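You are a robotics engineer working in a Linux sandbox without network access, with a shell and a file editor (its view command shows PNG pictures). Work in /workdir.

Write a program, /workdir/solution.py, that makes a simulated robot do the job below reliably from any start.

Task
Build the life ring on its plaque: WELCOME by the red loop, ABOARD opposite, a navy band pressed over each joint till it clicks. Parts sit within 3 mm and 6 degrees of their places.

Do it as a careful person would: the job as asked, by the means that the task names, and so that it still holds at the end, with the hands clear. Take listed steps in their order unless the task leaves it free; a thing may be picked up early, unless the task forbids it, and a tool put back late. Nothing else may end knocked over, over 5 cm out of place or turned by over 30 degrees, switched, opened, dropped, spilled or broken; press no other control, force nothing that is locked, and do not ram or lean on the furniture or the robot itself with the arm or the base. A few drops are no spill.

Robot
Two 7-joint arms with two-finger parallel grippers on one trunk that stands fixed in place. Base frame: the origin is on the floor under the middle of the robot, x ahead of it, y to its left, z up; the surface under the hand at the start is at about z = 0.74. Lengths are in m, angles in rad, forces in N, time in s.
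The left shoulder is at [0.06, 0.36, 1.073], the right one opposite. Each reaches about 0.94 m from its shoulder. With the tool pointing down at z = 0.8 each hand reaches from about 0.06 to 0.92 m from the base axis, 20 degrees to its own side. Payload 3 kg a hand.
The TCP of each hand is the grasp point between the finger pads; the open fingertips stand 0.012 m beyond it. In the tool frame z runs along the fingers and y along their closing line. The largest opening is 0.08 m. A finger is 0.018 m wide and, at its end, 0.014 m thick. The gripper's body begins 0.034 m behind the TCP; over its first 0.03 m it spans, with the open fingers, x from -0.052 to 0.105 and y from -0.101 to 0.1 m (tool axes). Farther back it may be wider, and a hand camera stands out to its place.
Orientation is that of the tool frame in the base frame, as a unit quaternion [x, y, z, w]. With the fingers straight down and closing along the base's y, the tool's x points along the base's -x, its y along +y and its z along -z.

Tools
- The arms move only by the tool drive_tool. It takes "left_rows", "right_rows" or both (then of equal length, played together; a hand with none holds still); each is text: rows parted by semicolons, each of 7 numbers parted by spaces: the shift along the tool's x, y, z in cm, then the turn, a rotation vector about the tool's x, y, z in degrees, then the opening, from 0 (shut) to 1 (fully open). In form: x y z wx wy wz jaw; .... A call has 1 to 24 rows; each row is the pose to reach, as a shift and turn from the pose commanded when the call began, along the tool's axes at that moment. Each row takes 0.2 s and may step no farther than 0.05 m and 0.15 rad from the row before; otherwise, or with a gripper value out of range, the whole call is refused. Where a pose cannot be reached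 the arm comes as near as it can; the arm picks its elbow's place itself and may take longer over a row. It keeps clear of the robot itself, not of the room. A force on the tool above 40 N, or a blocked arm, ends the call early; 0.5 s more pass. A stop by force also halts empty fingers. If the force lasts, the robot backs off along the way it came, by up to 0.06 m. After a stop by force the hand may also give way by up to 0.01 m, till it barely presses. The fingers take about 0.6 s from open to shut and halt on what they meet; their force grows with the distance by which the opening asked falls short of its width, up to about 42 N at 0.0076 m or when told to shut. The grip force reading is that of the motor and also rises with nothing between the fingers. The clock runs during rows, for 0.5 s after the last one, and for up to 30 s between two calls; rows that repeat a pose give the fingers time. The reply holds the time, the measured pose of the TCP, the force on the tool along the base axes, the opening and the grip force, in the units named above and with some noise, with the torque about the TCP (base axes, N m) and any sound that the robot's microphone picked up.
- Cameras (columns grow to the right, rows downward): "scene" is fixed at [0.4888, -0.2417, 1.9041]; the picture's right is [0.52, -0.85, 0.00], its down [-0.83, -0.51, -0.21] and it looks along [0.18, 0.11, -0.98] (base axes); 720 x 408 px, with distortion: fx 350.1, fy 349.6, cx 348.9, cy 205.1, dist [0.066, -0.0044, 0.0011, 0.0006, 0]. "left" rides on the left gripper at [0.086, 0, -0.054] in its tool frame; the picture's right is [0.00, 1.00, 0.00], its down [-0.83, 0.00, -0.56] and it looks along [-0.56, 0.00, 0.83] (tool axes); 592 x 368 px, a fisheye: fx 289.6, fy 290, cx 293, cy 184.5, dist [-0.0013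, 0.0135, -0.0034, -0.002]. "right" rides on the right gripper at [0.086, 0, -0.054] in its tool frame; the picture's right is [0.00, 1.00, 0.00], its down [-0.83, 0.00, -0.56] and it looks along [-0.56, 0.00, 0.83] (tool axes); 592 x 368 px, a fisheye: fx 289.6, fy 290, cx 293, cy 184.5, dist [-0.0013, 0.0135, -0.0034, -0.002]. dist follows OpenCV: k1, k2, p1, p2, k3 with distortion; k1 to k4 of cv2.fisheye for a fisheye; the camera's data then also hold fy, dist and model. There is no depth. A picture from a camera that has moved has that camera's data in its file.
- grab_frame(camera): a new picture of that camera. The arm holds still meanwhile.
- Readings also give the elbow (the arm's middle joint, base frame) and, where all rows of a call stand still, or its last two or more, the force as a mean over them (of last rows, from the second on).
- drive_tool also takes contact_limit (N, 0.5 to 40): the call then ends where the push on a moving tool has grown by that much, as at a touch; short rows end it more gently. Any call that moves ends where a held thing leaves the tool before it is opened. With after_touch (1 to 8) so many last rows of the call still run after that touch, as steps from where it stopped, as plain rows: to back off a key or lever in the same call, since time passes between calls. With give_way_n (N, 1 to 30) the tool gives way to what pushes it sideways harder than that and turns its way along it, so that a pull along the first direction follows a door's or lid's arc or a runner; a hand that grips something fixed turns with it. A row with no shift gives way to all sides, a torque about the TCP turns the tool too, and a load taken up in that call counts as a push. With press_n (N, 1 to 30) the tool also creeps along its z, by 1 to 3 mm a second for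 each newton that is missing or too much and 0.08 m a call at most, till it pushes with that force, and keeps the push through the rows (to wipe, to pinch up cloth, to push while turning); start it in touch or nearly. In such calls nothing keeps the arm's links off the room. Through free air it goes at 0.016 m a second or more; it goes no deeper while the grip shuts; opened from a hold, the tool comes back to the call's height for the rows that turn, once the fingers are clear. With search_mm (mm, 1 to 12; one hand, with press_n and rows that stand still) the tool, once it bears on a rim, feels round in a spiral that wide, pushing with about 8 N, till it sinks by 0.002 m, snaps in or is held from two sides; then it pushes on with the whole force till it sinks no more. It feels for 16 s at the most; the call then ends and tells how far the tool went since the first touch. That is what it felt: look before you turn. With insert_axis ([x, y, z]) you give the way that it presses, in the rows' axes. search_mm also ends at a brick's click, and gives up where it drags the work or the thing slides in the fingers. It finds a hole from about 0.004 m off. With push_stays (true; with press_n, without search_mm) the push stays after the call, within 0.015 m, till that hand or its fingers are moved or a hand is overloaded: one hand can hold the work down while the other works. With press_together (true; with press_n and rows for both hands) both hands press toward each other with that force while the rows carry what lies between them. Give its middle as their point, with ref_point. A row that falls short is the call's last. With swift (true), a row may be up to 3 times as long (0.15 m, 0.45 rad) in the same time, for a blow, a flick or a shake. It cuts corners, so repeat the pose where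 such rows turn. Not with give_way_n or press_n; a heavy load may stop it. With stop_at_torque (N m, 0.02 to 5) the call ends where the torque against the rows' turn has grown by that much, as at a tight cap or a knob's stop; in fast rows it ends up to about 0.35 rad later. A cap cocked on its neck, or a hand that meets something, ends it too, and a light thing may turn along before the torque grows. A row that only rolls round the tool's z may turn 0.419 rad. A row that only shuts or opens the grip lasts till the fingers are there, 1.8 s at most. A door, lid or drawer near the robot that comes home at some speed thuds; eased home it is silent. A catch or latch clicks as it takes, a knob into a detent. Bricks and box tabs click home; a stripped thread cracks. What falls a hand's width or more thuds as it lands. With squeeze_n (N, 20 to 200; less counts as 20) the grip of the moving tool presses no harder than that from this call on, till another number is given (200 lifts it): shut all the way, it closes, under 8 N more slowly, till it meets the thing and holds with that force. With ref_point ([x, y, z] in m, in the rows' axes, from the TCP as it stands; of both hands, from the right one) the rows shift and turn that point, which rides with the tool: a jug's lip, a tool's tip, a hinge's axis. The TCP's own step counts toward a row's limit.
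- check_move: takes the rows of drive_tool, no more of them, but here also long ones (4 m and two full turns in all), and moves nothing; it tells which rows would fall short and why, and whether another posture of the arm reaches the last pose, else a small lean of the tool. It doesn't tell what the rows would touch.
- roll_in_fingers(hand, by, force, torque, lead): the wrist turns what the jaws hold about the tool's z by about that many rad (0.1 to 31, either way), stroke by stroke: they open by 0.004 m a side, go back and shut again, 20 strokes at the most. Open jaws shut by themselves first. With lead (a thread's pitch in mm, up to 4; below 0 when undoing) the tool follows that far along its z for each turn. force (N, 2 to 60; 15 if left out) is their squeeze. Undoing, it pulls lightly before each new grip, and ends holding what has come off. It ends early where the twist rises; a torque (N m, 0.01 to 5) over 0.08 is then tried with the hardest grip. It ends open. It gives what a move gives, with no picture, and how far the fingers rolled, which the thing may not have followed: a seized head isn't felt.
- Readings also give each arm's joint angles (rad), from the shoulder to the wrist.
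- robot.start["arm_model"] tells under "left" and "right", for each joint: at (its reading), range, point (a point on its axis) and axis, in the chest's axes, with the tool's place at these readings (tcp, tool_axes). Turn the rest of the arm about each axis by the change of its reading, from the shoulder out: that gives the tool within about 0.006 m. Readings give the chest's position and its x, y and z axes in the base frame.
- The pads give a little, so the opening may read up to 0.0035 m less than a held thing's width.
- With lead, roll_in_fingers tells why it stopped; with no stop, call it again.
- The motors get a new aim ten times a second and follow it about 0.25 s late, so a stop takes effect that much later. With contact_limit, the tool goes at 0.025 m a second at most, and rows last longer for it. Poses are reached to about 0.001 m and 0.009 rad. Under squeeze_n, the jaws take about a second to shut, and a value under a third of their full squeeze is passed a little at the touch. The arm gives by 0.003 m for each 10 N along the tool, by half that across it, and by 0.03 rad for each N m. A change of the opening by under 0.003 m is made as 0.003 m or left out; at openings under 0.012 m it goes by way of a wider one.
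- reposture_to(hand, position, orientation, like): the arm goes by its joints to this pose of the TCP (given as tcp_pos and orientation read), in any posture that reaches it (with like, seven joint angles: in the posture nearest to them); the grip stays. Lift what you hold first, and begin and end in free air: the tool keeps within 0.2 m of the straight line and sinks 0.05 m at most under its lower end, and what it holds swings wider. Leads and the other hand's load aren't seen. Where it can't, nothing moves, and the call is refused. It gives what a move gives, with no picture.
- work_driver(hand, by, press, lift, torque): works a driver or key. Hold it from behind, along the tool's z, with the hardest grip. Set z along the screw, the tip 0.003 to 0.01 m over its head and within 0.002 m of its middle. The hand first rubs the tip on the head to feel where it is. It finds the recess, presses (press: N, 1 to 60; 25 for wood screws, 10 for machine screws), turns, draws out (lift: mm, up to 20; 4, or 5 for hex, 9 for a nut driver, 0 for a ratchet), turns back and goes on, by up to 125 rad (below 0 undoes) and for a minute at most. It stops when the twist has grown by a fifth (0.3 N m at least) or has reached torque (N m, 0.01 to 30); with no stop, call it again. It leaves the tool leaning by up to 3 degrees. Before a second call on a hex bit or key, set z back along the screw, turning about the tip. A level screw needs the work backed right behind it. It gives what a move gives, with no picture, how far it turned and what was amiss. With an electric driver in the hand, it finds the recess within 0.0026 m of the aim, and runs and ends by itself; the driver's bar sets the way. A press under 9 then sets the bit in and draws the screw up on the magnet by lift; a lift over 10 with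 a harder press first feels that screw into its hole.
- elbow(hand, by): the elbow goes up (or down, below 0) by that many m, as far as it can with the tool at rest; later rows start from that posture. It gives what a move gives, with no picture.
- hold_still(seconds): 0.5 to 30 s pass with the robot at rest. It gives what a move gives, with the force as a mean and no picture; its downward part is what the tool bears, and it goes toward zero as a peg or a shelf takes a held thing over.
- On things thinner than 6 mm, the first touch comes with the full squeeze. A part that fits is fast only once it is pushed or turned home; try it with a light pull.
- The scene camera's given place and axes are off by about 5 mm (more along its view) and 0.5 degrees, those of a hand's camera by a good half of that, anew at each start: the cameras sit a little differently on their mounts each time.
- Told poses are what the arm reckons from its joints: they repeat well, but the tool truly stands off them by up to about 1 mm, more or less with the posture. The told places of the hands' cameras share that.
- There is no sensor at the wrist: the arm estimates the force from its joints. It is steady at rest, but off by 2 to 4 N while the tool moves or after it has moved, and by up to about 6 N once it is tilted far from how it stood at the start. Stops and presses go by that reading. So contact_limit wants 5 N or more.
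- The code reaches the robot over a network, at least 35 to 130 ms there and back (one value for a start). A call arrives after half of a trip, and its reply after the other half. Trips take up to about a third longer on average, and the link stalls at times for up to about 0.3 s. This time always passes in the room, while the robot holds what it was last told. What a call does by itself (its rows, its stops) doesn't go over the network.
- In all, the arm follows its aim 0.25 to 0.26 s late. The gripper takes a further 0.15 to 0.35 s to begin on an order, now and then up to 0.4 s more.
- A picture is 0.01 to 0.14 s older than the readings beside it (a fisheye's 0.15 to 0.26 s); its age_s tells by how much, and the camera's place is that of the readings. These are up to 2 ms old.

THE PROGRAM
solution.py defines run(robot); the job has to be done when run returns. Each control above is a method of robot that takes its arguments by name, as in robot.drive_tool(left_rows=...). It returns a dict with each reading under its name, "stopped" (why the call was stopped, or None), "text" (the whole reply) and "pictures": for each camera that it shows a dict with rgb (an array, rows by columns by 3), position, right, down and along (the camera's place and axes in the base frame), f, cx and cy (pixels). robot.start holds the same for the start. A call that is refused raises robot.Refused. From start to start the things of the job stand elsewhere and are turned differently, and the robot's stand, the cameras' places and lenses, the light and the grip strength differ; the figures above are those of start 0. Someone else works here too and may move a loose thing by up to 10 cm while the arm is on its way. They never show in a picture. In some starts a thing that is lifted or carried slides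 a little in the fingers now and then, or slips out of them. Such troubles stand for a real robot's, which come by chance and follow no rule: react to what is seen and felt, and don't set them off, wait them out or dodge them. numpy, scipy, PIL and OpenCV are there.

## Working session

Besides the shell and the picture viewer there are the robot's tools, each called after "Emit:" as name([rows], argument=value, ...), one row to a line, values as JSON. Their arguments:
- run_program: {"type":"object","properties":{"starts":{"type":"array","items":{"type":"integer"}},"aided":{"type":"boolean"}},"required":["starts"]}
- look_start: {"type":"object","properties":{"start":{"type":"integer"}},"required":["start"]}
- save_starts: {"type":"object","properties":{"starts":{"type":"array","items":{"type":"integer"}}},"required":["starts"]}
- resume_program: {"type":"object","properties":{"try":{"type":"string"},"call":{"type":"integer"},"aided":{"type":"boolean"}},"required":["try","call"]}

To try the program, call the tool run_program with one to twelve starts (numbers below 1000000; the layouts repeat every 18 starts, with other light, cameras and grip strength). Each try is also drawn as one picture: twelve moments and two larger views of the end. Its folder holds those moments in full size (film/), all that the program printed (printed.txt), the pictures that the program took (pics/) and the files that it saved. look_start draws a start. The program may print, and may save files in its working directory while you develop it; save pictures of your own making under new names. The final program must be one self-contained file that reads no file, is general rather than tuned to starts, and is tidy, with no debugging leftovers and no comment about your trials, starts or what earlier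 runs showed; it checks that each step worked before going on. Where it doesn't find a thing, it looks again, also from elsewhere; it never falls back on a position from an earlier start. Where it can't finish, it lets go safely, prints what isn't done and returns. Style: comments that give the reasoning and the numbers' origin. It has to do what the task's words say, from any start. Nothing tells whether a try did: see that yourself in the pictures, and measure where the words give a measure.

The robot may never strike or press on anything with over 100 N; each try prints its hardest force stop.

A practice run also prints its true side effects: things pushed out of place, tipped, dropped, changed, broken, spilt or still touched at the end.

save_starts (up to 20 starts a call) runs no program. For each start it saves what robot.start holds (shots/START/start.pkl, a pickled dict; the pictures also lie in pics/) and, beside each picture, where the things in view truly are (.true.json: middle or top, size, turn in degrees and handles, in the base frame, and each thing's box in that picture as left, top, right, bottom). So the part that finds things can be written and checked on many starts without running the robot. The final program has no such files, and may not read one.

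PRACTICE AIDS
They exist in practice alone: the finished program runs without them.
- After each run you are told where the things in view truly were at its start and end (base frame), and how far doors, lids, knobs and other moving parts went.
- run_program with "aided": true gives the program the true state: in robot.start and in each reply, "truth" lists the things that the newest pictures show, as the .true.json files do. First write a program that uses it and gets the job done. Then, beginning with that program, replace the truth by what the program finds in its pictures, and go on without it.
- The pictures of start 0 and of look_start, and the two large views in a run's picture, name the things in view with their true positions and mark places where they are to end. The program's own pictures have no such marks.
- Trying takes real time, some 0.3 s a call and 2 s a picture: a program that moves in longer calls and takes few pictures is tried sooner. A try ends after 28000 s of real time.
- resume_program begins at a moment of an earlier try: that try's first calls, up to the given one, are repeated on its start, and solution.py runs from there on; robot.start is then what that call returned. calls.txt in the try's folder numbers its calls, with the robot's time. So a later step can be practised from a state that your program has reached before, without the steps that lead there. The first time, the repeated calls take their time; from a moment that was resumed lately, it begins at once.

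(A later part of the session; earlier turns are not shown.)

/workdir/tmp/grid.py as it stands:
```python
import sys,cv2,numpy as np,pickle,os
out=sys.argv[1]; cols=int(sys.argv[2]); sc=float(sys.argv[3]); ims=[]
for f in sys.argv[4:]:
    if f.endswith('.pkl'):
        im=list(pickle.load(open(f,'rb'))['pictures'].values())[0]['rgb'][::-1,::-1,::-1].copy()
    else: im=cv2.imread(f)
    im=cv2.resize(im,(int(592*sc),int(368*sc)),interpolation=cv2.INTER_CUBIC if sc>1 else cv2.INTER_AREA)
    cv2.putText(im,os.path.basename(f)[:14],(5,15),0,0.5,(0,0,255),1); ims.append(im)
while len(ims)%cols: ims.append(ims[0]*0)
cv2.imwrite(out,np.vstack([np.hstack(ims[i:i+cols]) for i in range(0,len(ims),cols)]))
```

View /workdir/tmp/a.png

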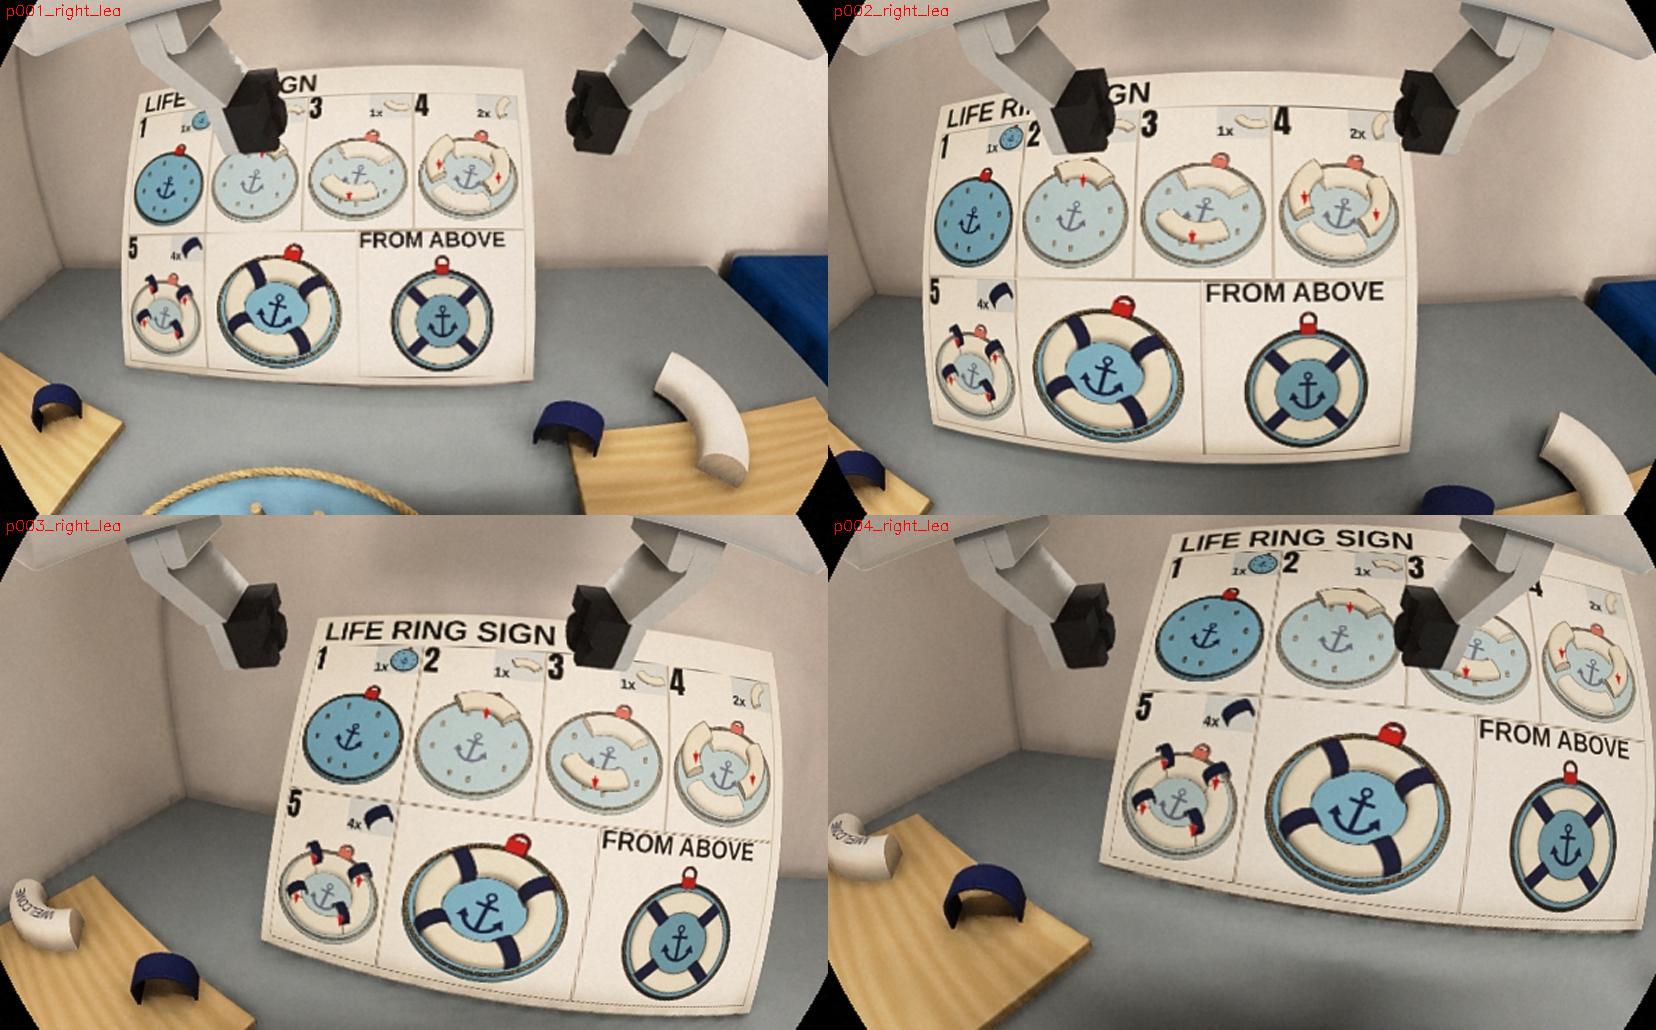

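View /workdir/tmp/b.png

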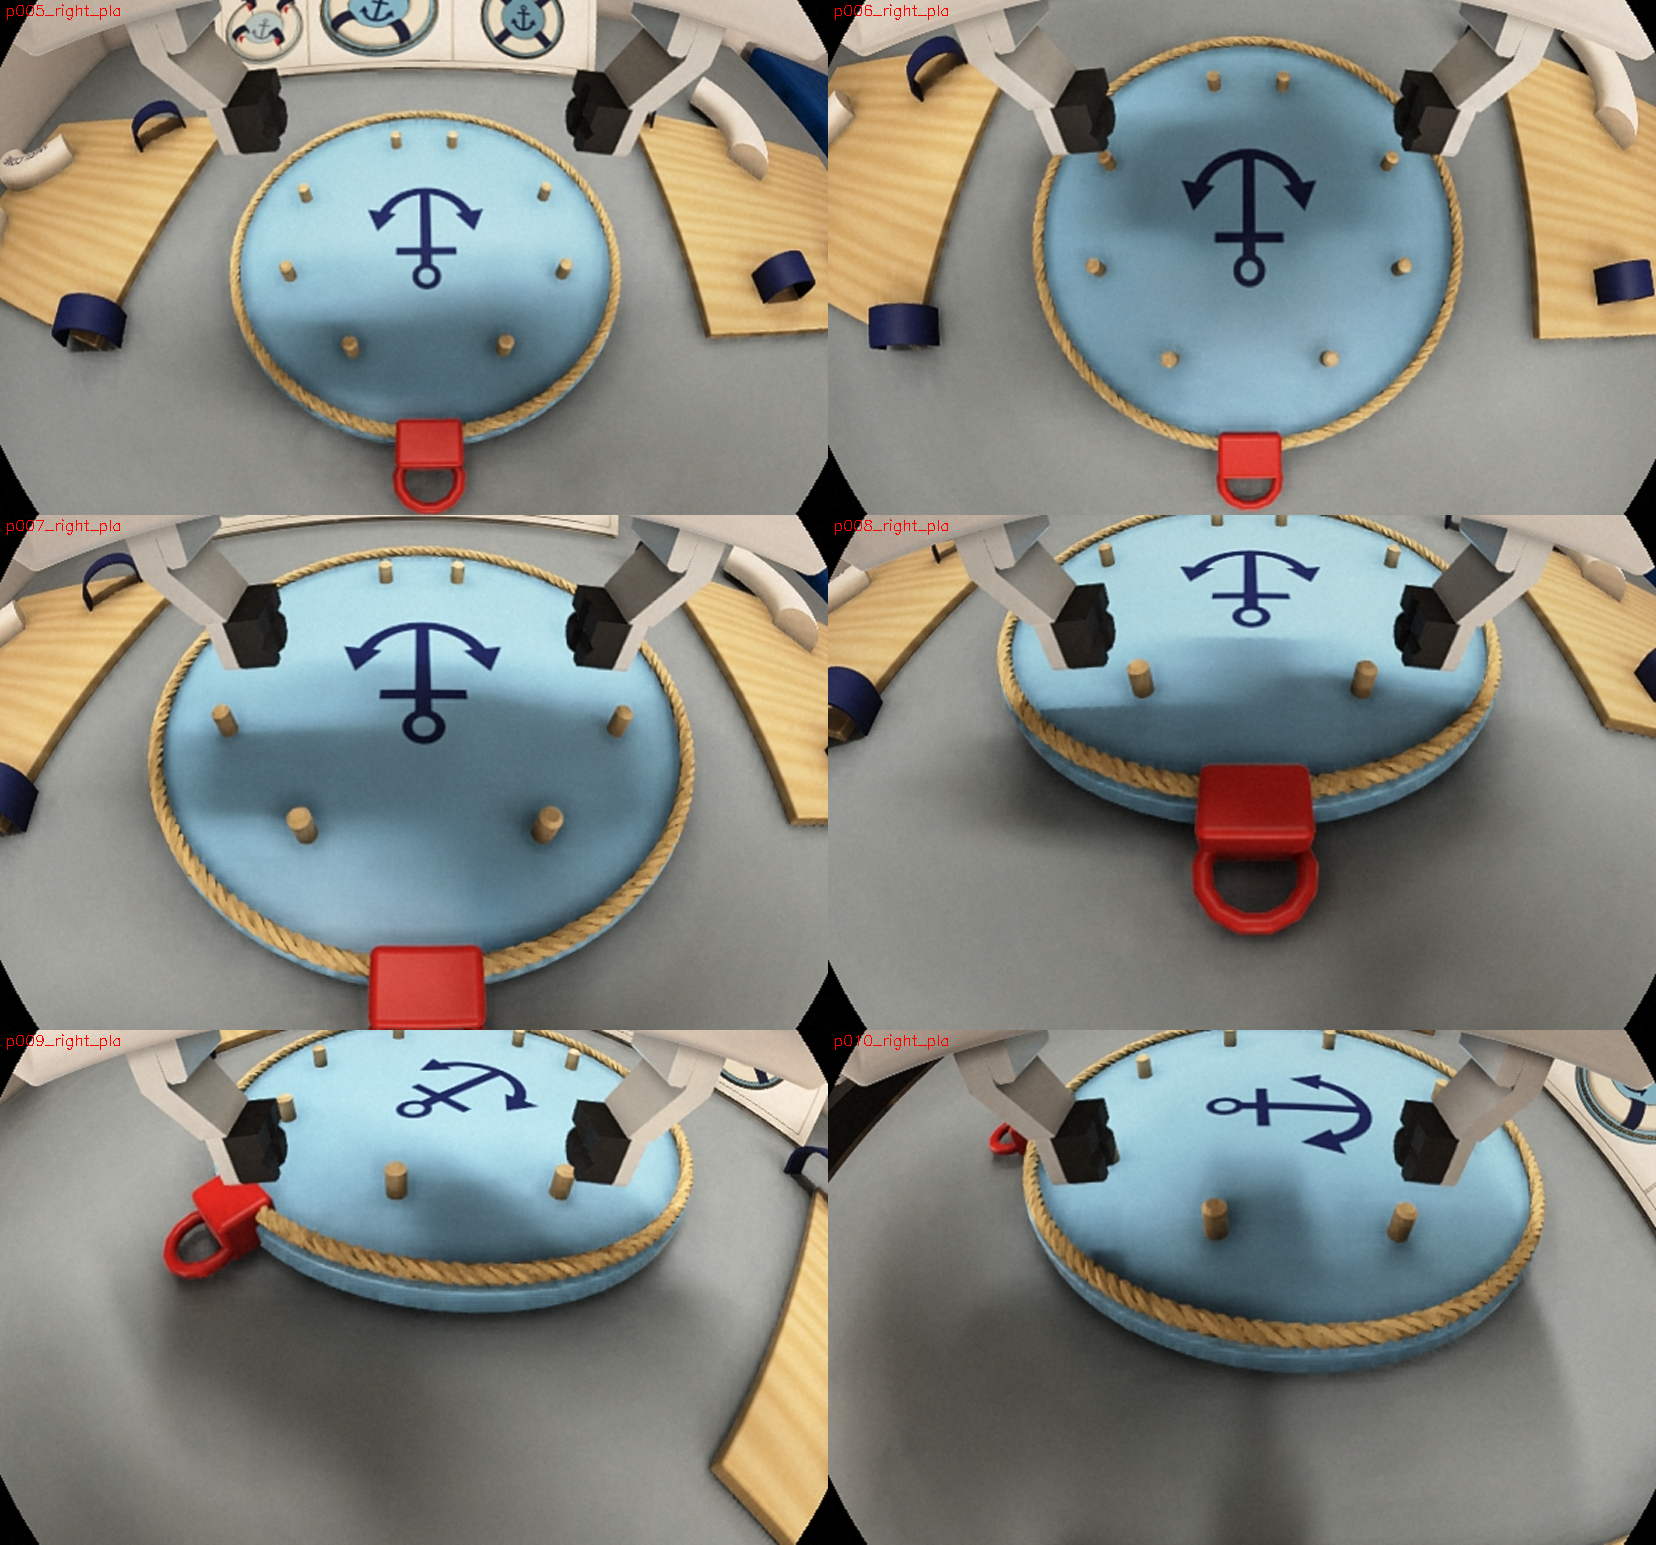

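View /workdir/tmp/c.png

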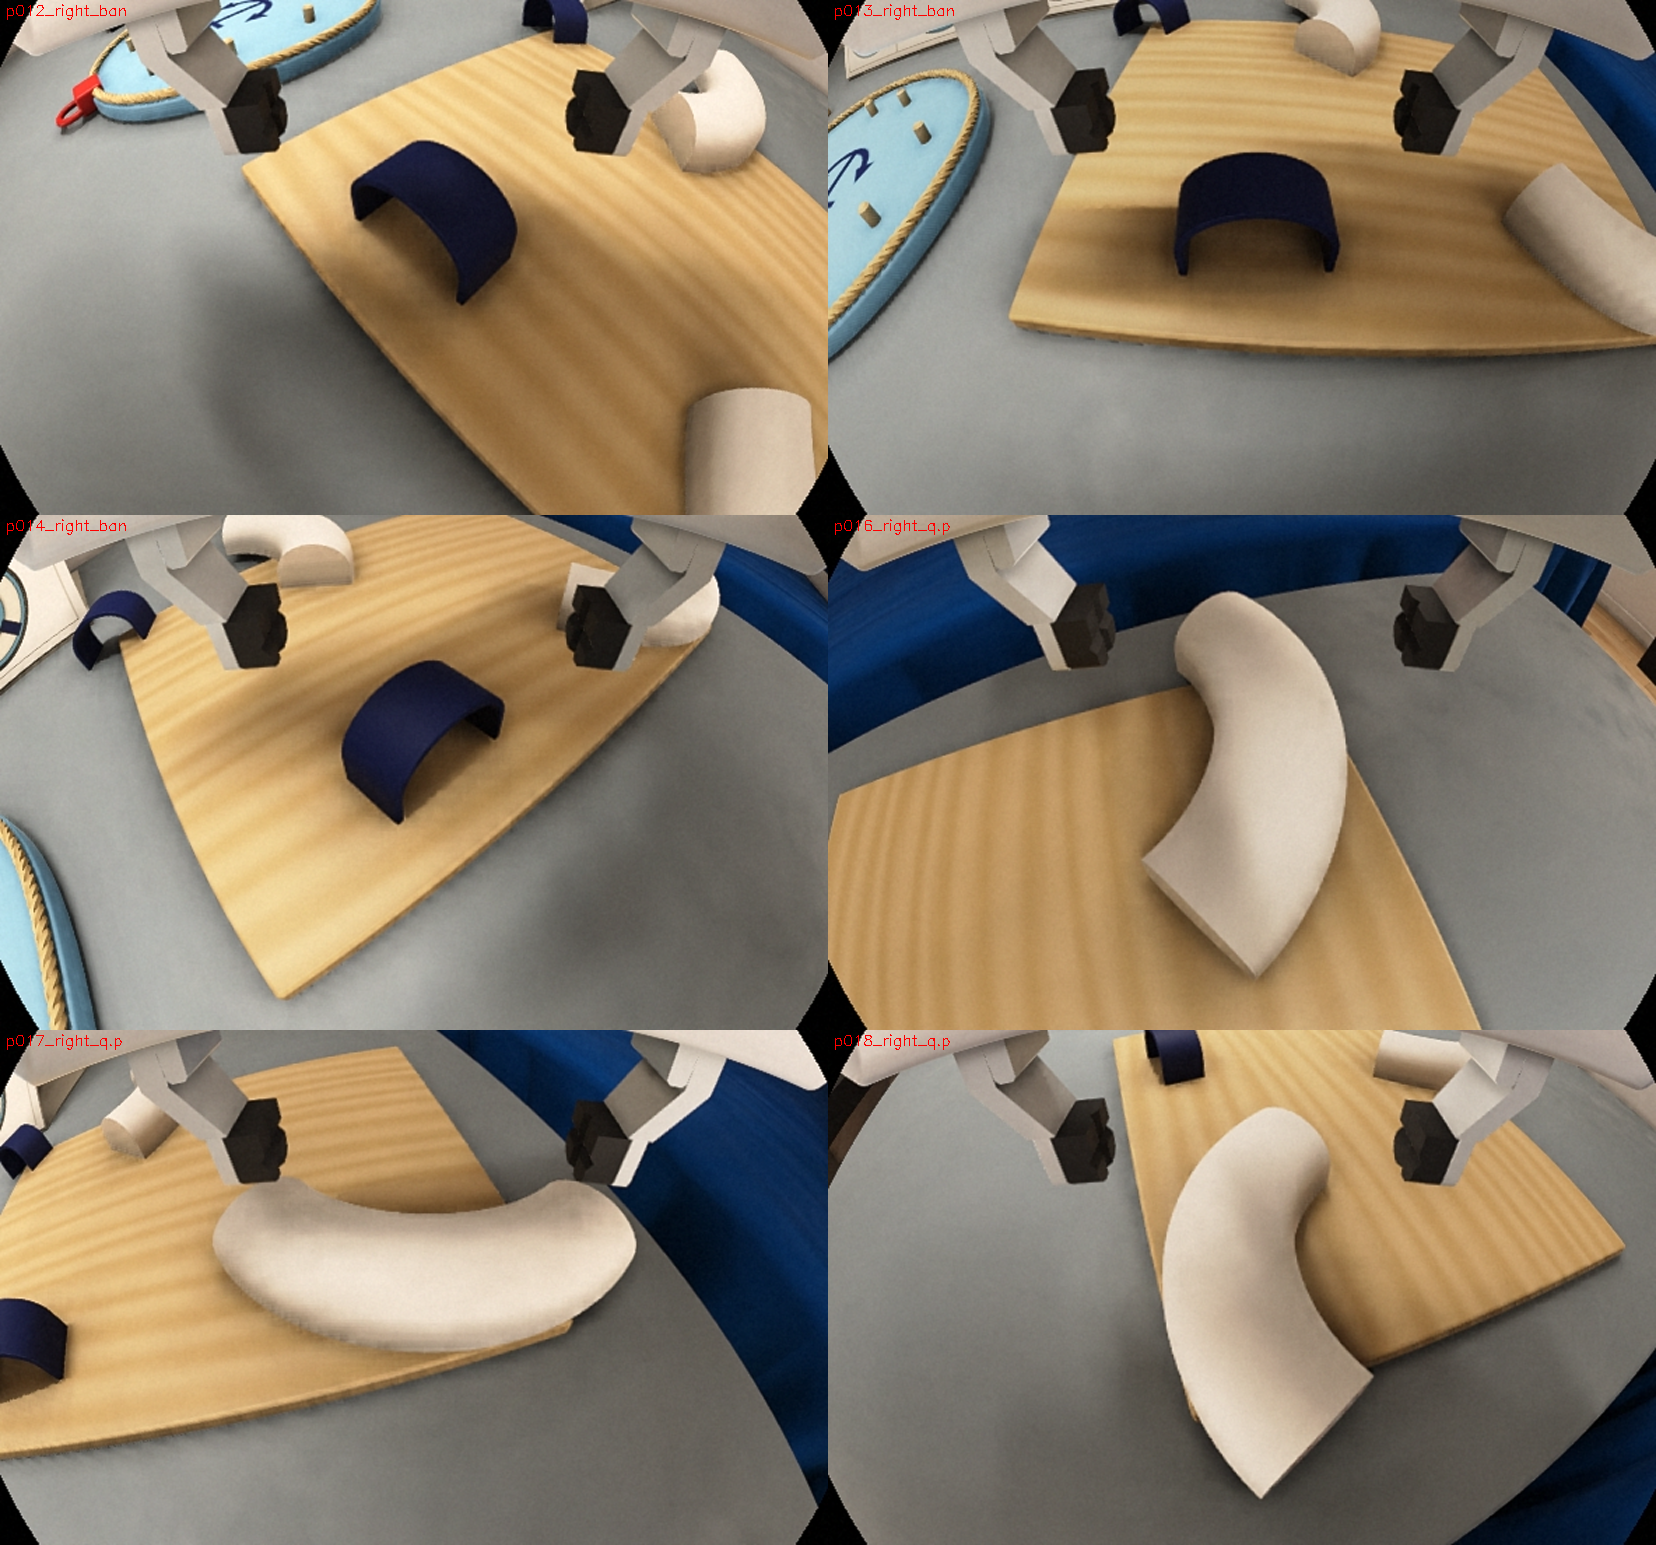

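```bash
cd /workdir; grep -o "\['.*\]$" runs/002_start0/printed.txt | head -2 | cut -c1-600; python3 - <<'E'
import pickle,glob,numpy as np,cv2
fs=sorted(glob.glob('runs/002_start0/p0*.pkl'))
d=pickle.load(open(fs[5],'rb')); print(d['truth'][:2], d['taken']); p=d['pictures']['right']; print({k:v for k,v in p.items() if k!='rgb'})
print([t for f in fs for t in pickle.load(open(f,'rb'))['truth'] if t['name']=='leaflet'][:1])
print({t['name'] for f in fs for t in pickle.load(open(f,'rb'))['truth']})
def proj(p,X):
    R=np.array([p['right'],p['down'],p['along']]); c=(X-p['position'])@R.T
    r=np.hypot(c[...,0],c[...,1]); t=np.arctan2(r,c[...,2]); k=p['dist']
    td=t*(1+k[0]*t**2+k[1]*t**4+k[2]*t**6+k[3]*t**8)
    return (p['f']*td*c[...,0]/r+p['cx']).astype('f4'),(p['fy']*td*c[...,1]/r+p['cy']).astype('f4')
ims=[]
for i in (5,10):
    p=pickle.load(open(fs[i],'rb'))['pictures']['right']
    g=(np.arange(800)-400)*0.0004
    X=np.stack(np.broadcast_arrays(0.729-g[None,:],-0.033+g[:,None],0.756),-1)
    ims.append(cv2.remap(p['rgb'][...,::-1],*proj(p,X),cv2.INTER_CUBIC))
cv2.imwrite('tmp/a.png',np.hstack(ims))
E
```

```text
['Refused', 'start']
[{'name': 'round plaque', 'centre': [0.711, -0.033, 0.753], 'size': [0.256, 0.293, 0.027], 'yaw': 90.0, 'tilt': 0, 'foot_top_z': [0.74, 0.767]}, {'name': 'welcome ring quarter', 'centre': [0.843, 0.424, 0.763], 'size': [0.154, 0.063, 0.028], 'yaw': 93.0, 'tilt': 0, 'foot_top_z': [0.749, 0.777]}] 
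{'position': array([ 0.6558, -0.0323,  0.963 ]), 'right': array([-0.0011,  1.    , -0.0041]), 'down': array([0.9749, 0.0021, 0.2226]), 'along': array([ 0.2226, -0.0037, -0.9749]), 'f': 289.6, 'cx': 293.0, 'cy': 184.5, 'fy': 290.0, 'dist': array([-0.0013,  0.0135, -0.0034, -0.002 ]), 'model': 'fisheye', 'age_s': 0.167}
[{'name': 'leaflet', 'centre': [1.053, -0.014, 0.873], 'size': [0.42, 0.193, 0.265], 'yaw': -90.0, 'tilt': 0, 'foot_top_z': [0.74, 1.005]}]
{'small tin pail', 'life ring parts board', 'leaflet', 'aboard ring quarter', 'navy band', 'left small pail handle', 'welcome ring quarter', 'plain ring quarter', 'shredded paper tuft', 'round plaque'}
```

View /workdir/tmp/a.png

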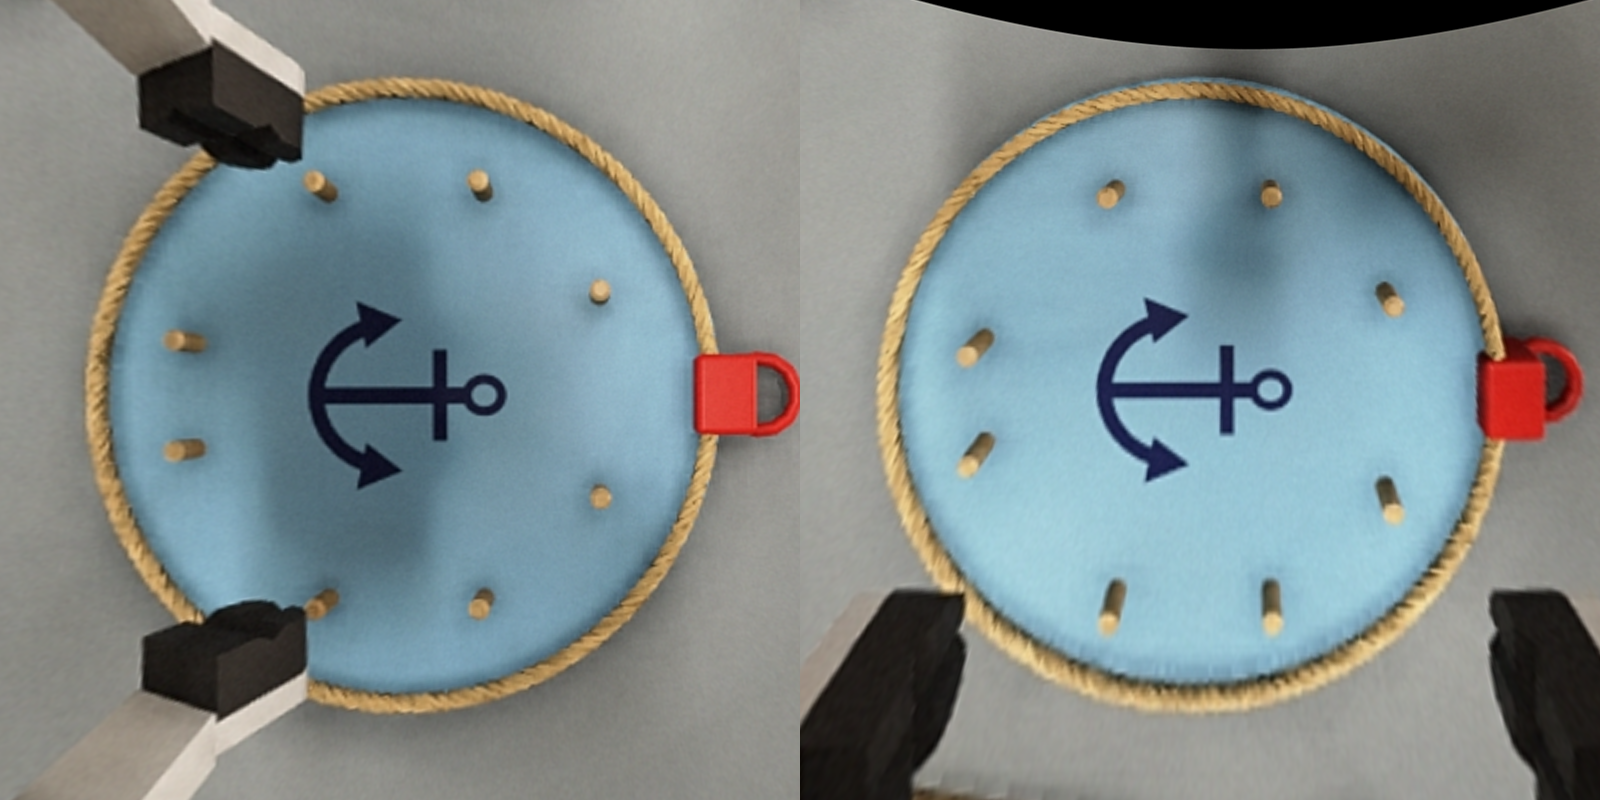

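```bash
cd /workdir
cat > dev/meas.py <<'E'
import pickle,glob,numpy as np,cv2,sys
from scipy.spatial.transform import Rotation as Rot
from scipy.optimize import least_squares
from scipy.ndimage import gaussian_filter1d
def unit(v): return v/np.maximum(np.linalg.norm(v,axis=-1,keepdims=True),1e-12)
def twist(x):
    T=np.eye(4);T[:3,:3]=Rot.from_rotvec(x[3:]).as_matrix();T[:3,3]=x[:3];return T
def ap(T,X): return X@T[:3,:3].T+T[:3,3]
inv=np.linalg.inv
class View:
    def __init__(s,f):
        s.d=pickle.load(open(f,'rb'));p=s.p=list(s.d['pictures'].values())[0]
        s.T=np.eye(4);s.T[:3,:3]=Rot.from_matrix(np.array([p['right'],p['down'],p['along']]).T).as_matrix();s.T[:3,3]=p['position']
        s.im=p['rgb'].astype('f4')
        m=np.zeros((368,592),'u1')
        for poly in ([[0,0],[215,0],[295,70],[295,160],[210,162],[120,50],[0,70]],[[828,0],[640,0],[560,70],[560,160],[645,162],[730,50],[828,70]]):
            cv2.fillPoly(m,[(np.array(poly)/1.4).astype('i4')],1)
        s.occ=m[::-1,::-1].copy()
        yy,xx=np.mgrid[:368,:592]; s.occ[np.hypot(xx-296,yy-184)>315]=1; s.occ[:4]=1;s.occ[-4:]=1;s.occ[:,:4]=1;s.occ[:,-4:]=1
    def px(s,c):
        p=s.p;r=np.maximum(np.hypot(c[...,0],c[...,1]),1e-9); t=np.arctan2(r,c[...,2]); k=p['dist']
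        td=t*(1+k[0]*t**2+k[1]*t**4+k[2]*t**6+k[3]*t**8)/r
        return np.stack([p['f']*td*c[...,0]+p['cx'],p['fy']*td*c[...,1]+p['cy']],-1)
def grid_edges(V,caps=True):
    # V[i,j]: i along sweep, j around closed profile
    W=np.roll(V,-1,1)
    N=unit(np.cross(W[1:]-V[:-1],V[1:]-W[:-1]))
    if np.sum(np.cross(W[1:]-V[:-1],V[1:]-W[:-1])*((V[:-1]+W[:-1])/2-V[:-1].mean(1,keepdims=True)))<0: N=-N
    c=[]
    for i,k in((0,1),(-1,-2)):
        n=unit(np.cross(V[i],W[i]).sum(0)); n=n*np.sign(n@(V[i].mean(0)-V[k].mean(0))); c.append(np.broadcast_to(n,(1,)+V.shape[1:]))
    F=np.concatenate([c[0],N,c[1]])
    a=np.stack([(V[1:]+V[:-1])/2,V[1:]-V[:-1],N,np.roll(N,1,1)],2).reshape(-1,4,3)
    b=np.stack([(V+W)/2,W-V,F[:-1],F[1:]],2)
    if not caps:b=b[1:-1]
    return np.concatenate([a,b.reshape(-1,4,3)])
def revolve(prof,ang): return np.stack([np.cos(ang)[:,None]*prof[:,0],np.sin(ang)[:,None]*prof[:,0],0*ang[:,None]+prof[:,1]],-1)
def flat(pts):
    P=np.c_[pts,np.zeros(len(pts))];T=P[1:]-P[:-1];o=unit(np.cross(T,[0,0,1]))*1e-3
    return np.stack([(P[1:]+P[:-1])/2,T,o+[0,0,1],o-[0,0,1]],1)
def arc(cx,r,a,b,n): t=np.radians(np.linspace(a,b,n));return np.c_[cx+r*np.cos(t),r*np.sin(t)]
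def line(a,b,n): return np.linspace(a,b,n)
PL=dict(rx=32.5,ro=8.8,ri=5.2,sh=3,s0=12,s1=17,sl=18,ax=-4,ao=34,ai=28,f1x=-18.5,f1y=37,f2x=-1,f2y=30,f3x=-16,f3y=19.5,R=86,a0=28,a1=22,a2=15,pr=4,ph=11,pc=1,rr=122,rt=4,rz=2)
def plaque(p):
    g=type('o',(),p)
    f1,f2,f3=np.array([[g.f1x,g.f1y],[g.f2x,g.f2y],[g.f3x,g.f3y]])
    half=[arc(g.rx,g.ro,0,150,13),arc(g.rx,g.ri,180,0,10),line([10,g.sh],[-29,g.sh],20),line([g.s0,16.5],[g.s0,5],7),line([g.s1,5],[g.s1,16.5],7),line([16,g.sl],[13,g.sl],2),
          arc(g.ax,g.ao,120,180,18),arc(g.ax,g.ai,169,123,12),line(f2,f1,12)[1:-1],line(f3,f2,12)[1:-1]]
    E=[flat(h/1000) for h in half]+[flat(h[::-1]*[1,-1]/1000) for h in half]
    for k,a in enumerate([g.a0,g.a1,g.a2,g.a1]):
        for sg in(-1,1):
            t=np.radians(90*k+sg*a);u=np.linspace(0,2*np.pi,17)[:-1]
            V=np.array([np.c_[r*np.cos(u)+g.R*np.cos(t),r*np.sin(u)+g.R*np.sin(t),0*u+z] for r,z in [(g.pr,0),(g.pr,2.5),(g.pr,5),(g.pr,7.5),(g.pr,g.ph-g.pc),(g.pr-g.pc,g.ph)]])
            E.append(grid_edges(V/1000))
    u=np.linspace(0,2*np.pi,13)[:-1]
    e=grid_edges(revolve(np.c_[g.rr+g.rt*np.cos(u),g.rz+g.rt*np.sin(u)]/1000,np.radians(np.linspace(14,346,120))),False)[:119*12]
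    E.append(e.reshape(119,12,4,3)[:,3:8].reshape(-1,4,3))
    return np.concatenate(E),None
QU=dict(R=86,w=23,h0=10,h=28,half=44.8,pw=2.0,wb=23)
def quarter(p):
    g=type('o',(),p);u=np.linspace(0,np.pi,19)
    prof=np.r_[np.c_[g.R+g.w*np.sign(np.cos(u))*abs(np.cos(u))**(2/g.pw),g.h0+(g.h-g.h0)*abs(np.sin(u))**(2/g.pw)],line([g.R-g.w,g.h0],[g.R-g.wb,0],4)[1:-1],line([g.R-g.wb,0],[g.R+g.wb,0],12),line([g.R+g.wb,0],[g.R+g.w,g.h0],4)[1:-1]]
    V=revolve(prof/1000,np.radians(np.linspace(-g.half,g.half,37)))-[0.086,0,0]
    return grid_edges(V),[V[i:i+3].reshape(-1,3) for i in range(0,36,2)]
BA=dict(w=27.5,h0=10,h=32,wi=24,hi=29,l=12,wf=23.5,wb=27.5,h1=10)
def band(p):
    g=type('o',(),p);u=np.linspace(0,np.pi,25)
    def arch(w,wb,h0,h): return np.r_[line([wb,0],[w,h0],4)[:-1],np.c_[w*np.cos(u),h0+(h-h0)*np.sin(u)],line([-w,h0],[-wb,0],4)[1:]]
    prof=np.r_[arch(g.w,g.wb,g.h0,g.h),arch(g.wi,g.wf,g.h1,g.hi)[::-1]]
    V=np.array([np.c_[prof[:,0],0*prof[:,0]+y,prof[:,1]] for y in np.linspace(-g.l,g.l,9)])/1000
    n=len(prof)
    return grid_edges(V),[V[::8][:,[j,j+1,n-1-j,n-2-j]].reshape(-1,3) for j in range(n//2-1)]
def match(v,C,E,chunks,L,ch,draw=None):
    # C: object->camera
    P=ap(C,E[:,0]);D=E[:,1:]@C[:3,:3].T
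    ray=unit(P);sil=(np.sum(D[:,1]*ray,1)*np.sum(D[:,2]*ray,1)<0)&(ray[:,2]>0.3)
    idx=np.flatnonzero(sil);ray=ray[idx];c=np.cross(D[idx,0],ray);ln=np.linalg.norm(c,axis=1)*290/np.linalg.norm(P[idx],axis=1)
    n=unit(c);n*=np.sign(np.sum(n*(D[idx,1]+D[idx,2]),1))[:,None]
    m=v.occ.copy()
    for k in chunks or []: cv2.fillConvexPoly(m,cv2.convexHull(np.round(v.px(ap(C,k))*16).astype('i4')),1,8,4)
    q=np.clip(np.round(v.px(ray+n*2/290)).astype(int),0,[591,367]);ok=m[q[:,1],q[:,0]]==0
    idx,ray,n,ln=idx[ok],ray[ok],n[ok],ln[ok]
    if len(idx)<3: return None
    t=np.cross(ray,n);s=np.arange(-L-2,L+2.1,0.5)
    Q=v.px(ray[:,None,None]+(n[:,None,None]*s[:,None,None]+t[:,None,None]*np.array([-.7,0,.7])[:,None])/290).astype('f4')
    I=cv2.remap(v.im,Q.reshape(len(idx),-1,2),None,cv2.INTER_CUBIC).reshape(len(idx),len(s),3,3).mean(2)
    G=gaussian_filter1d(I,1.4,axis=1,order=1)*2
    g=G@np.array(ch) if ch is not None else np.linalg.norm(G,axis=2)/1.7
    pk=(g[:,1:-1]>g[:,:-2])&(g[:,1:-1]>=g[:,2:])
    j=np.argmax(g[:,1:-1]*pk*np.exp(-0.5*(s[1:-1]/L)**2),1)+1;r=np.arange(len(j))
    a,b,c=g[r,j-1],g[r,j],g[r,j+1];off=s[j]+0.25*(a-c)/np.minimum(a-2*b+c,-1e-6)
    ok=(b>5)&(abs(off)<L)
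    if draw is not None:
        for p0,p1,o in zip(v.px(ray),v.px(ray+n*off[:,None]/290),ok):
            cv2.circle(draw,tuple(np.round((p0+.5)*4).astype(int)),1,(0,255,0) if o else (0,0,255),-1)
    return idx[ok],(n-ray*off[:,None]/290)[ok],np.sqrt(np.minimum(ln[ok],4)/4)
def solve(views,objs,mount,Ls,free_shape,free_mount=True,free_view=0):
    dv=np.zeros((len(views),6))
    for L in Ls:
        M=[]
        for k,o in enumerate(objs):
            E,chs=o['f'](o['p'])
            for i in o['views']:
                r=match(views[i],inv(views[i].T@twist(mount)@twist(dv[i]))@o['T'],E,chs,L,o['ch'])
                if r:M.append((k,i,r))
        def unpack(x):
            mo=mount+x[:6]*1e-3*free_mount;a=6;out=[]
            for o in objs:
                T=o['T']@twist(np.r_[x[a:a+2],x[a+2]*o.get('z',1),0,0,x[a+3]]*1e-3);a+=4;p=dict(o['p'])
                if free_shape:
                    for kk in p:p[kk]+=x[a]*(0.1 if kk=='pw' else 1);a+=1
                out.append((T,p))
            return mo,out,(x[a:].reshape(-1,6)*[1,1,1,1.5,1.5,1.5]*1e-3*free_view if free_view else dv)
        def res(x,raw=False):
            mo,out,d=unpack(x);Es=[o['f'](p)[0] if free_shape else o['E'] for o,(T,p) in zip(objs,out)];R=[]
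            for k,i,(idx,n,w) in M:
                R.append(np.sum(unit(ap(inv(views[i].T@twist(mo)@twist(d[i]))@out[k][0],Es[k][idx,0]))*n,1)*290*(1 if raw else w))
            return R if raw else np.concatenate(R+[x[:nx]*0.05,x[nx:]])
        for o in objs:o['E']=o['f'](o['p'])[0]
        nx=6+sum(4+len(o['p'])*free_shape for o in objs)
        x=least_squares(res,np.zeros(nx+(6*len(views) if free_view else 0)),loss='cauchy',f_scale=max(L/6,0.4),max_nfev=8,diff_step=None).x
        R=res(x,True);mount,out,dv=unpack(x)
        for o,(T,p) in zip(objs,out):o['T'],o['p']=T,p
        print(L,'mount',np.round(mount*1000,2),'mad',[round(float(np.median(abs(r))),2) for r in R])
    for o in objs:print(np.round(o['T'][:3,3],4),round(np.degrees(np.arctan2(o['T'][1,0],o['T'][0,0])),2),{k:round(float(v),2) for k,v in o['p'].items()})
    if free_view: print(np.round(dv*1000,1))
    return mount,dv
if __name__=='__main__':
    fs=sorted(glob.glob('runs/002_start0/p0*.pkl'));views=[View(f) for f in fs[4:18]]
    objs=[dict(f=plaque,p=PL,T=twist([0.729,-0.033,0.756,0,0,np.pi]),views=[0,1,6],ch=[0,0.3,0.7])]
    mount,_=solve(views,objs,np.zeros(6),[12,8,5],False)
    objs[0]['views']=range(7)
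    mount,_=solve(views,objs,mount,[8,5],False)
    mount,_=solve(views,objs,mount,[5,3,2],True)
    o2=[dict(f=band,p=BA,T=twist([0.683,-0.309,0.749,0,0,np.radians(91)]),views=[0,1,7,8,9],ch=[.6,.4,0]),
        dict(f=quarter,p=QU,T=twist([0.666,-0.487,0.749,0,0,np.radians(158)])@twist([0.009,0,0,0,0,0]),views=[10,11,12,13],ch=None)]
    solve(views,o2,mount,[10,5],False,False)
    objs+=o2
    mount,_=solve(views,objs,mount,[5,3,2],True)
    mount,dv=solve(views,objs,mount,[2,2],True,True,0.3)
    pickle.dump((mount,[(o['T'],o['p']) for o in objs]),open('tmp/meas.pkl','wb'))
    ims=[]
    for k,i,box in ((0,2,(100,100,300,330)),(1,8,(200,130,400,360)),(2,13,(180,0,380,230)),(2,12,(100,90,300,320))):
        im=cv2.resize(views[i].p['rgb'][...,::-1],None,fx=4,fy=4,interpolation=cv2.INTER_CUBIC);o=objs[k]
        match(views[i],inv(views[i].T@twist(mount)@twist(dv[i]))@o['T'],*o['f'](o['p']),2,o['ch'],im)
        ims.append(im[box[1]*4:box[3]*4,box[0]*4:box[2]*4][::-1,::-1])
    cv2.imwrite('tmp/a.png',cv2.resize(np.vstack([np.hstack(ims[:2]),np.hstack(ims[2:])]),None,fx=.75,fy=.75,interpolation=cv2.INTER_AREA))
E
time python3 dev/meas.py
```

```text
12 mount [ 0.54  1.02  3.   -2.68  8.83 -4.29] mad [0.95, 0.89, 1.22]
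8 mount [ 0.72  1.03  3.12 -3.11  8.79 -5.83] mad [0.87, 0.85, 0.92]
5 mount [ 0.5   0.64  3.19 -4.6   9.76 -6.26] mad [0.82, 0.81, 0.82]
[ 0.7297 -0.0326  0.7527] -179.49 {'rx': 32.5, 'ro': 8.8, 'ri': 5.2, 'sh': 3.0, 's0': 12.0, 's1': 17.0, 'sl': 18.0, 'ax': -4.0, 'ao': 34.0, 'ai': 28.0, 'f1x': -18.5, 'f1y': 37.0, 'f2x': -1.0, 'f2y': 30.0, 'f3x': -16.0, 'f3y': 19.5, 'R': 86.0, 'a0': 28.0, 'a1': 22.0, 'a2': 15.0, 'pr': 4.0, 'ph': 11.0, 'pc': 1.0, 'rr': 122.0, 'rt': 4.0, 'rz': 2.0}
8 mount [ 1.91  2.15  1.91 -0.58  2.29  1.54] mad [0.99, 1.05, 1.08, 0.89, 1.53, 0.76, 1.27]
5 mount [2.04 2.04 2.2  0.08 2.28 2.34] mad [0.95, 0.92, 1.07, 0.82, 1.38, 0.66, 1.28]
[ 0.7304 -0.0331  0.7519] 179.62 {'rx': 32.5, 'ro': 8.8, 'ri': 5.2, 'sh': 3.0, 's0': 12.0, 's1': 17.0, 'sl': 18.0, 'ax': -4.0, 'ao': 34.0, 'ai': 28.0, 'f1x': -18.5, 'f1y': 37.0, 'f2x': -1.0, 'f2y': 30.0, 'f3x': -16.0, 'f3y': 19.5, 'R': 86.0, 'a0': 28.0, 'a1': 22.0, 'a2': 15.0, 'pr': 4.0, 'ph': 11.0, 'pc': 1.0, 'rr': 122.0, 'rt': 4.0, 'rz': 2.0}
5 mount [ 1.86  0.51 -2.6  -8.    3.   -2.32] mad [0.92, 0.5, 0.43, 0.94, 0.97, 0.14, 0.29]
3 mount [ 1.52  0.57 -2.87 -7.47  4.44 -5.41] mad [0.8, 0.54, 0.32, 1.06, 0.83, 0.16, 0.18]
2 mount [  0.57   0.12  -2.95  -8.53   8.87 -10.29] mad [0.62, 0.69, 0.29, 1.24, 0.56, 0.17, 0.16]
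[ 0.7296 -0.033   0.7542] -179.19 {'rx': 31.86, 'ro': 8.74, 'ri': 5.06, 'sh': 3.2, 's0': 10.9, 's1': 16.41, 'sl': 18.47, 'ax': -8.21, 'ao': 31.94, 'ai': 25.58, 'f1x': -18.55, 'f1y': 37.67, 'f2x': -1.88, 'f2y': 30.92, 'f3x': -12.98, 'f3y': 22.44, 'R': 88.86, 'a0': 27.23, 'a1': 20.95, 'a2': 14.0, 'pr': 4.06, 'ph': 11.95, 'pc': 2.35, 'rr': 121.6, 'rt': 1.76, 'rz': 2.52}
10 mount [  0.57   0.12  -2.95  -8.53   8.87 -10.29] mad [2.81, 3.6, 1.9, 0.88, 1.49, 1.82, 0.99, 0.89, 2.0]
5 mount [  0.57   0.12  -2.95  -8.53   8.87 -10.29] mad [2.75, 3.16, 1.73, 0.86, 1.43, 1.49, 0.72, 0.76, 2.12]
[ 0.682  -0.3099  0.7504] 93.81 {'w': 27.5, 'h0': 10.0, 'h': 32.0, 'wi': 24.0, 'hi': 29.0, 'l': 12.0, 'wf': 23.5, 'wb': 27.5, 'h1': 10.0}
[ 0.657  -0.4853  0.7488] 159.43 {'R': 86.0, 'w': 23.0, 'h0': 10.0, 'h': 28.0, 'half': 44.8, 'pw': 2.0, 'wb': 23.0}
5 mount [ 3.23  0.44 -1.93 -8.31 -2.23  3.82] mad [0.98, 0.49, 0.37, 0.74, 1.15, 0.16, 0.36, 0.31, 0.31, 0.76, 0.51, 0.75, 0.95, 0.47, 0.15, 0.51]
3 mount [ 3.33  0.79 -2.14 -7.   -3.07  4.75] mad [1.0, 0.45, 0.32, 0.6, 1.3, 0.16, 0.29, 0.34, 0.53, 1.04, 0.27, 0.51, 0.97, 0.29, 0.19, 0.43]
2 mount [ 3.33  0.72 -2.31 -7.32 -3.13  4.83] mad [0.98, 0.4, 0.33, 0.54, 0.97, 0.17, 0.26, 0.36, 0.42, 0.78, 0.2, 0.52, 0.96, 0.22, 0.19, 0.38]
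[ 0.73   -0.033   0.7542] 179.77 {'rx': 31.82, 'ro': 8.7, 'ri': 5.03, 'sh': 3.19, 's0': 10.91, 's1': 16.43, 'sl': 18.42, 'ax': -8.02, 'ao': 32.04, 'ai': 25.69, 'f1x': -17.89, 'f1y': 37.36, 'f2x': -1.82, 'f2y': 30.84, 'f3x': -12.48, 'f3y': 22.77, 'R': 88.62, 'a0': 27.05, 'a1': 20.99, 'a2': 14.04, 'pr': 4.02, 'ph': 7.19, 'pc': -2.23, 'rr': 121.47, 'rt': 1.75, 'rz': 2.63}
[ 0.6826 -0.3092  0.7505] 91.3 {'w': 26.29, 'h0': 10.59, 'h': 30.88, 'wi': 23.0, 'hi': 28.68, 'l': 12.99, 'wf': 23.29, 'wb': 25.31, 'h1': 12.81}
[ 0.6608 -0.4856  0.7487] 158.33 {'R': 89.04, 'w': 22.3, 'h0': 11.41, 'h': 29.06, 'half': 43.53, 'pw': 1.87, 'wb': 22.27}
2 mount [ 3.56  0.88 -1.64 -5.92 -2.6   4.37] mad [0.18, 0.18, 0.13, 0.16, 0.13, 0.13, 0.14, 0.08, 0.29, 0.27, 0.14, 0.11, 0.12, 0.16, 0.14, 0.15]
2 mount [ 3.74  0.58 -0.13 -4.71 -2.97  5.08] mad [0.16, 0.17, 0.11, 0.17, 0.13, 0.12, 0.13, 0.07, 0.29, 0.08, 0.14, 0.06, 0.1, 0.12, 0.13, 0.12]
[ 0.7295 -0.0328  0.7522] 179.77 {'rx': 31.7, 'ro': 8.57, 'ri': 4.95, 'sh': 3.25, 's0': 10.96, 's1': 16.39, 'sl': 18.4, 'ax': -7.96, 'ao': 31.78, 'ai': 25.47, 'f1x': -17.94, 'f1y': 37.22, 'f2x': -1.8, 'f2y': 30.68, 'f3x': -12.33, 'f3y': 22.56, 'R': 88.21, 'a0': 26.93, 'a1': 21.0, 'a2': 14.0, 'pr': 4.01, 'ph': 6.11, 'pc': -0.98, 'rr': 121.93, 'rt': 2.78, 'rz': 2.75}
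[ 0.6826 -0.3085  0.7486] 90.99 {'w': 25.98, 'h0': 11.89, 'h': 31.34, 'wi': 23.32, 'hi': 28.82, 'l': 12.69, 'wf': 23.34, 'wb': 26.03, 'h1': 11.5}
[ 0.6596 -0.4835  0.7487] 157.93 {'R': 87.45, 'w': 21.94, 'h0': 10.57, 'h': 27.9, 'half': 44.23, 'pw': 1.95, 'wb': 22.0}
[[ 1.1 -0.1  0.  -0.1 -0.7  0.1]
 [-0.7  0.   1.1  0.   0.1  0.5]
 [ 0.  -0.8  0.   0.  -0.   0.1]
 [-0.9 -0.3  0.6 -0.  -0.  -0. ]
 [ 1.5  0.4  0.  -0.   0.3 -0.6]
 [ 0.1  0.1  0.  -0.   0.  -0.1]
 [-0.1 -0.2 -0.   0.1 -0.3 -0. ]
 [-0.2 -1.  -0.   0.  -0.  -0. ]
 [ 0.4 -0.3  0.  -0.   0.   0. ]
 [ 0.1 -0.2 -0.1 -0.   0.   0. ]
 [ 1.3 -0.1 -0.2 -0.   0.   0. ]
 [-1.1 -0.2 -0.1  0.  -0.1  0.1]
 [ 0.5  0.1 -0.1 -0.  -0.  -0. ]
 [-0.1  0.9  0.9  0.   0.  -0.1]]
real	0m29.983s
user	0m37.227s
sys	0m0.308s
```

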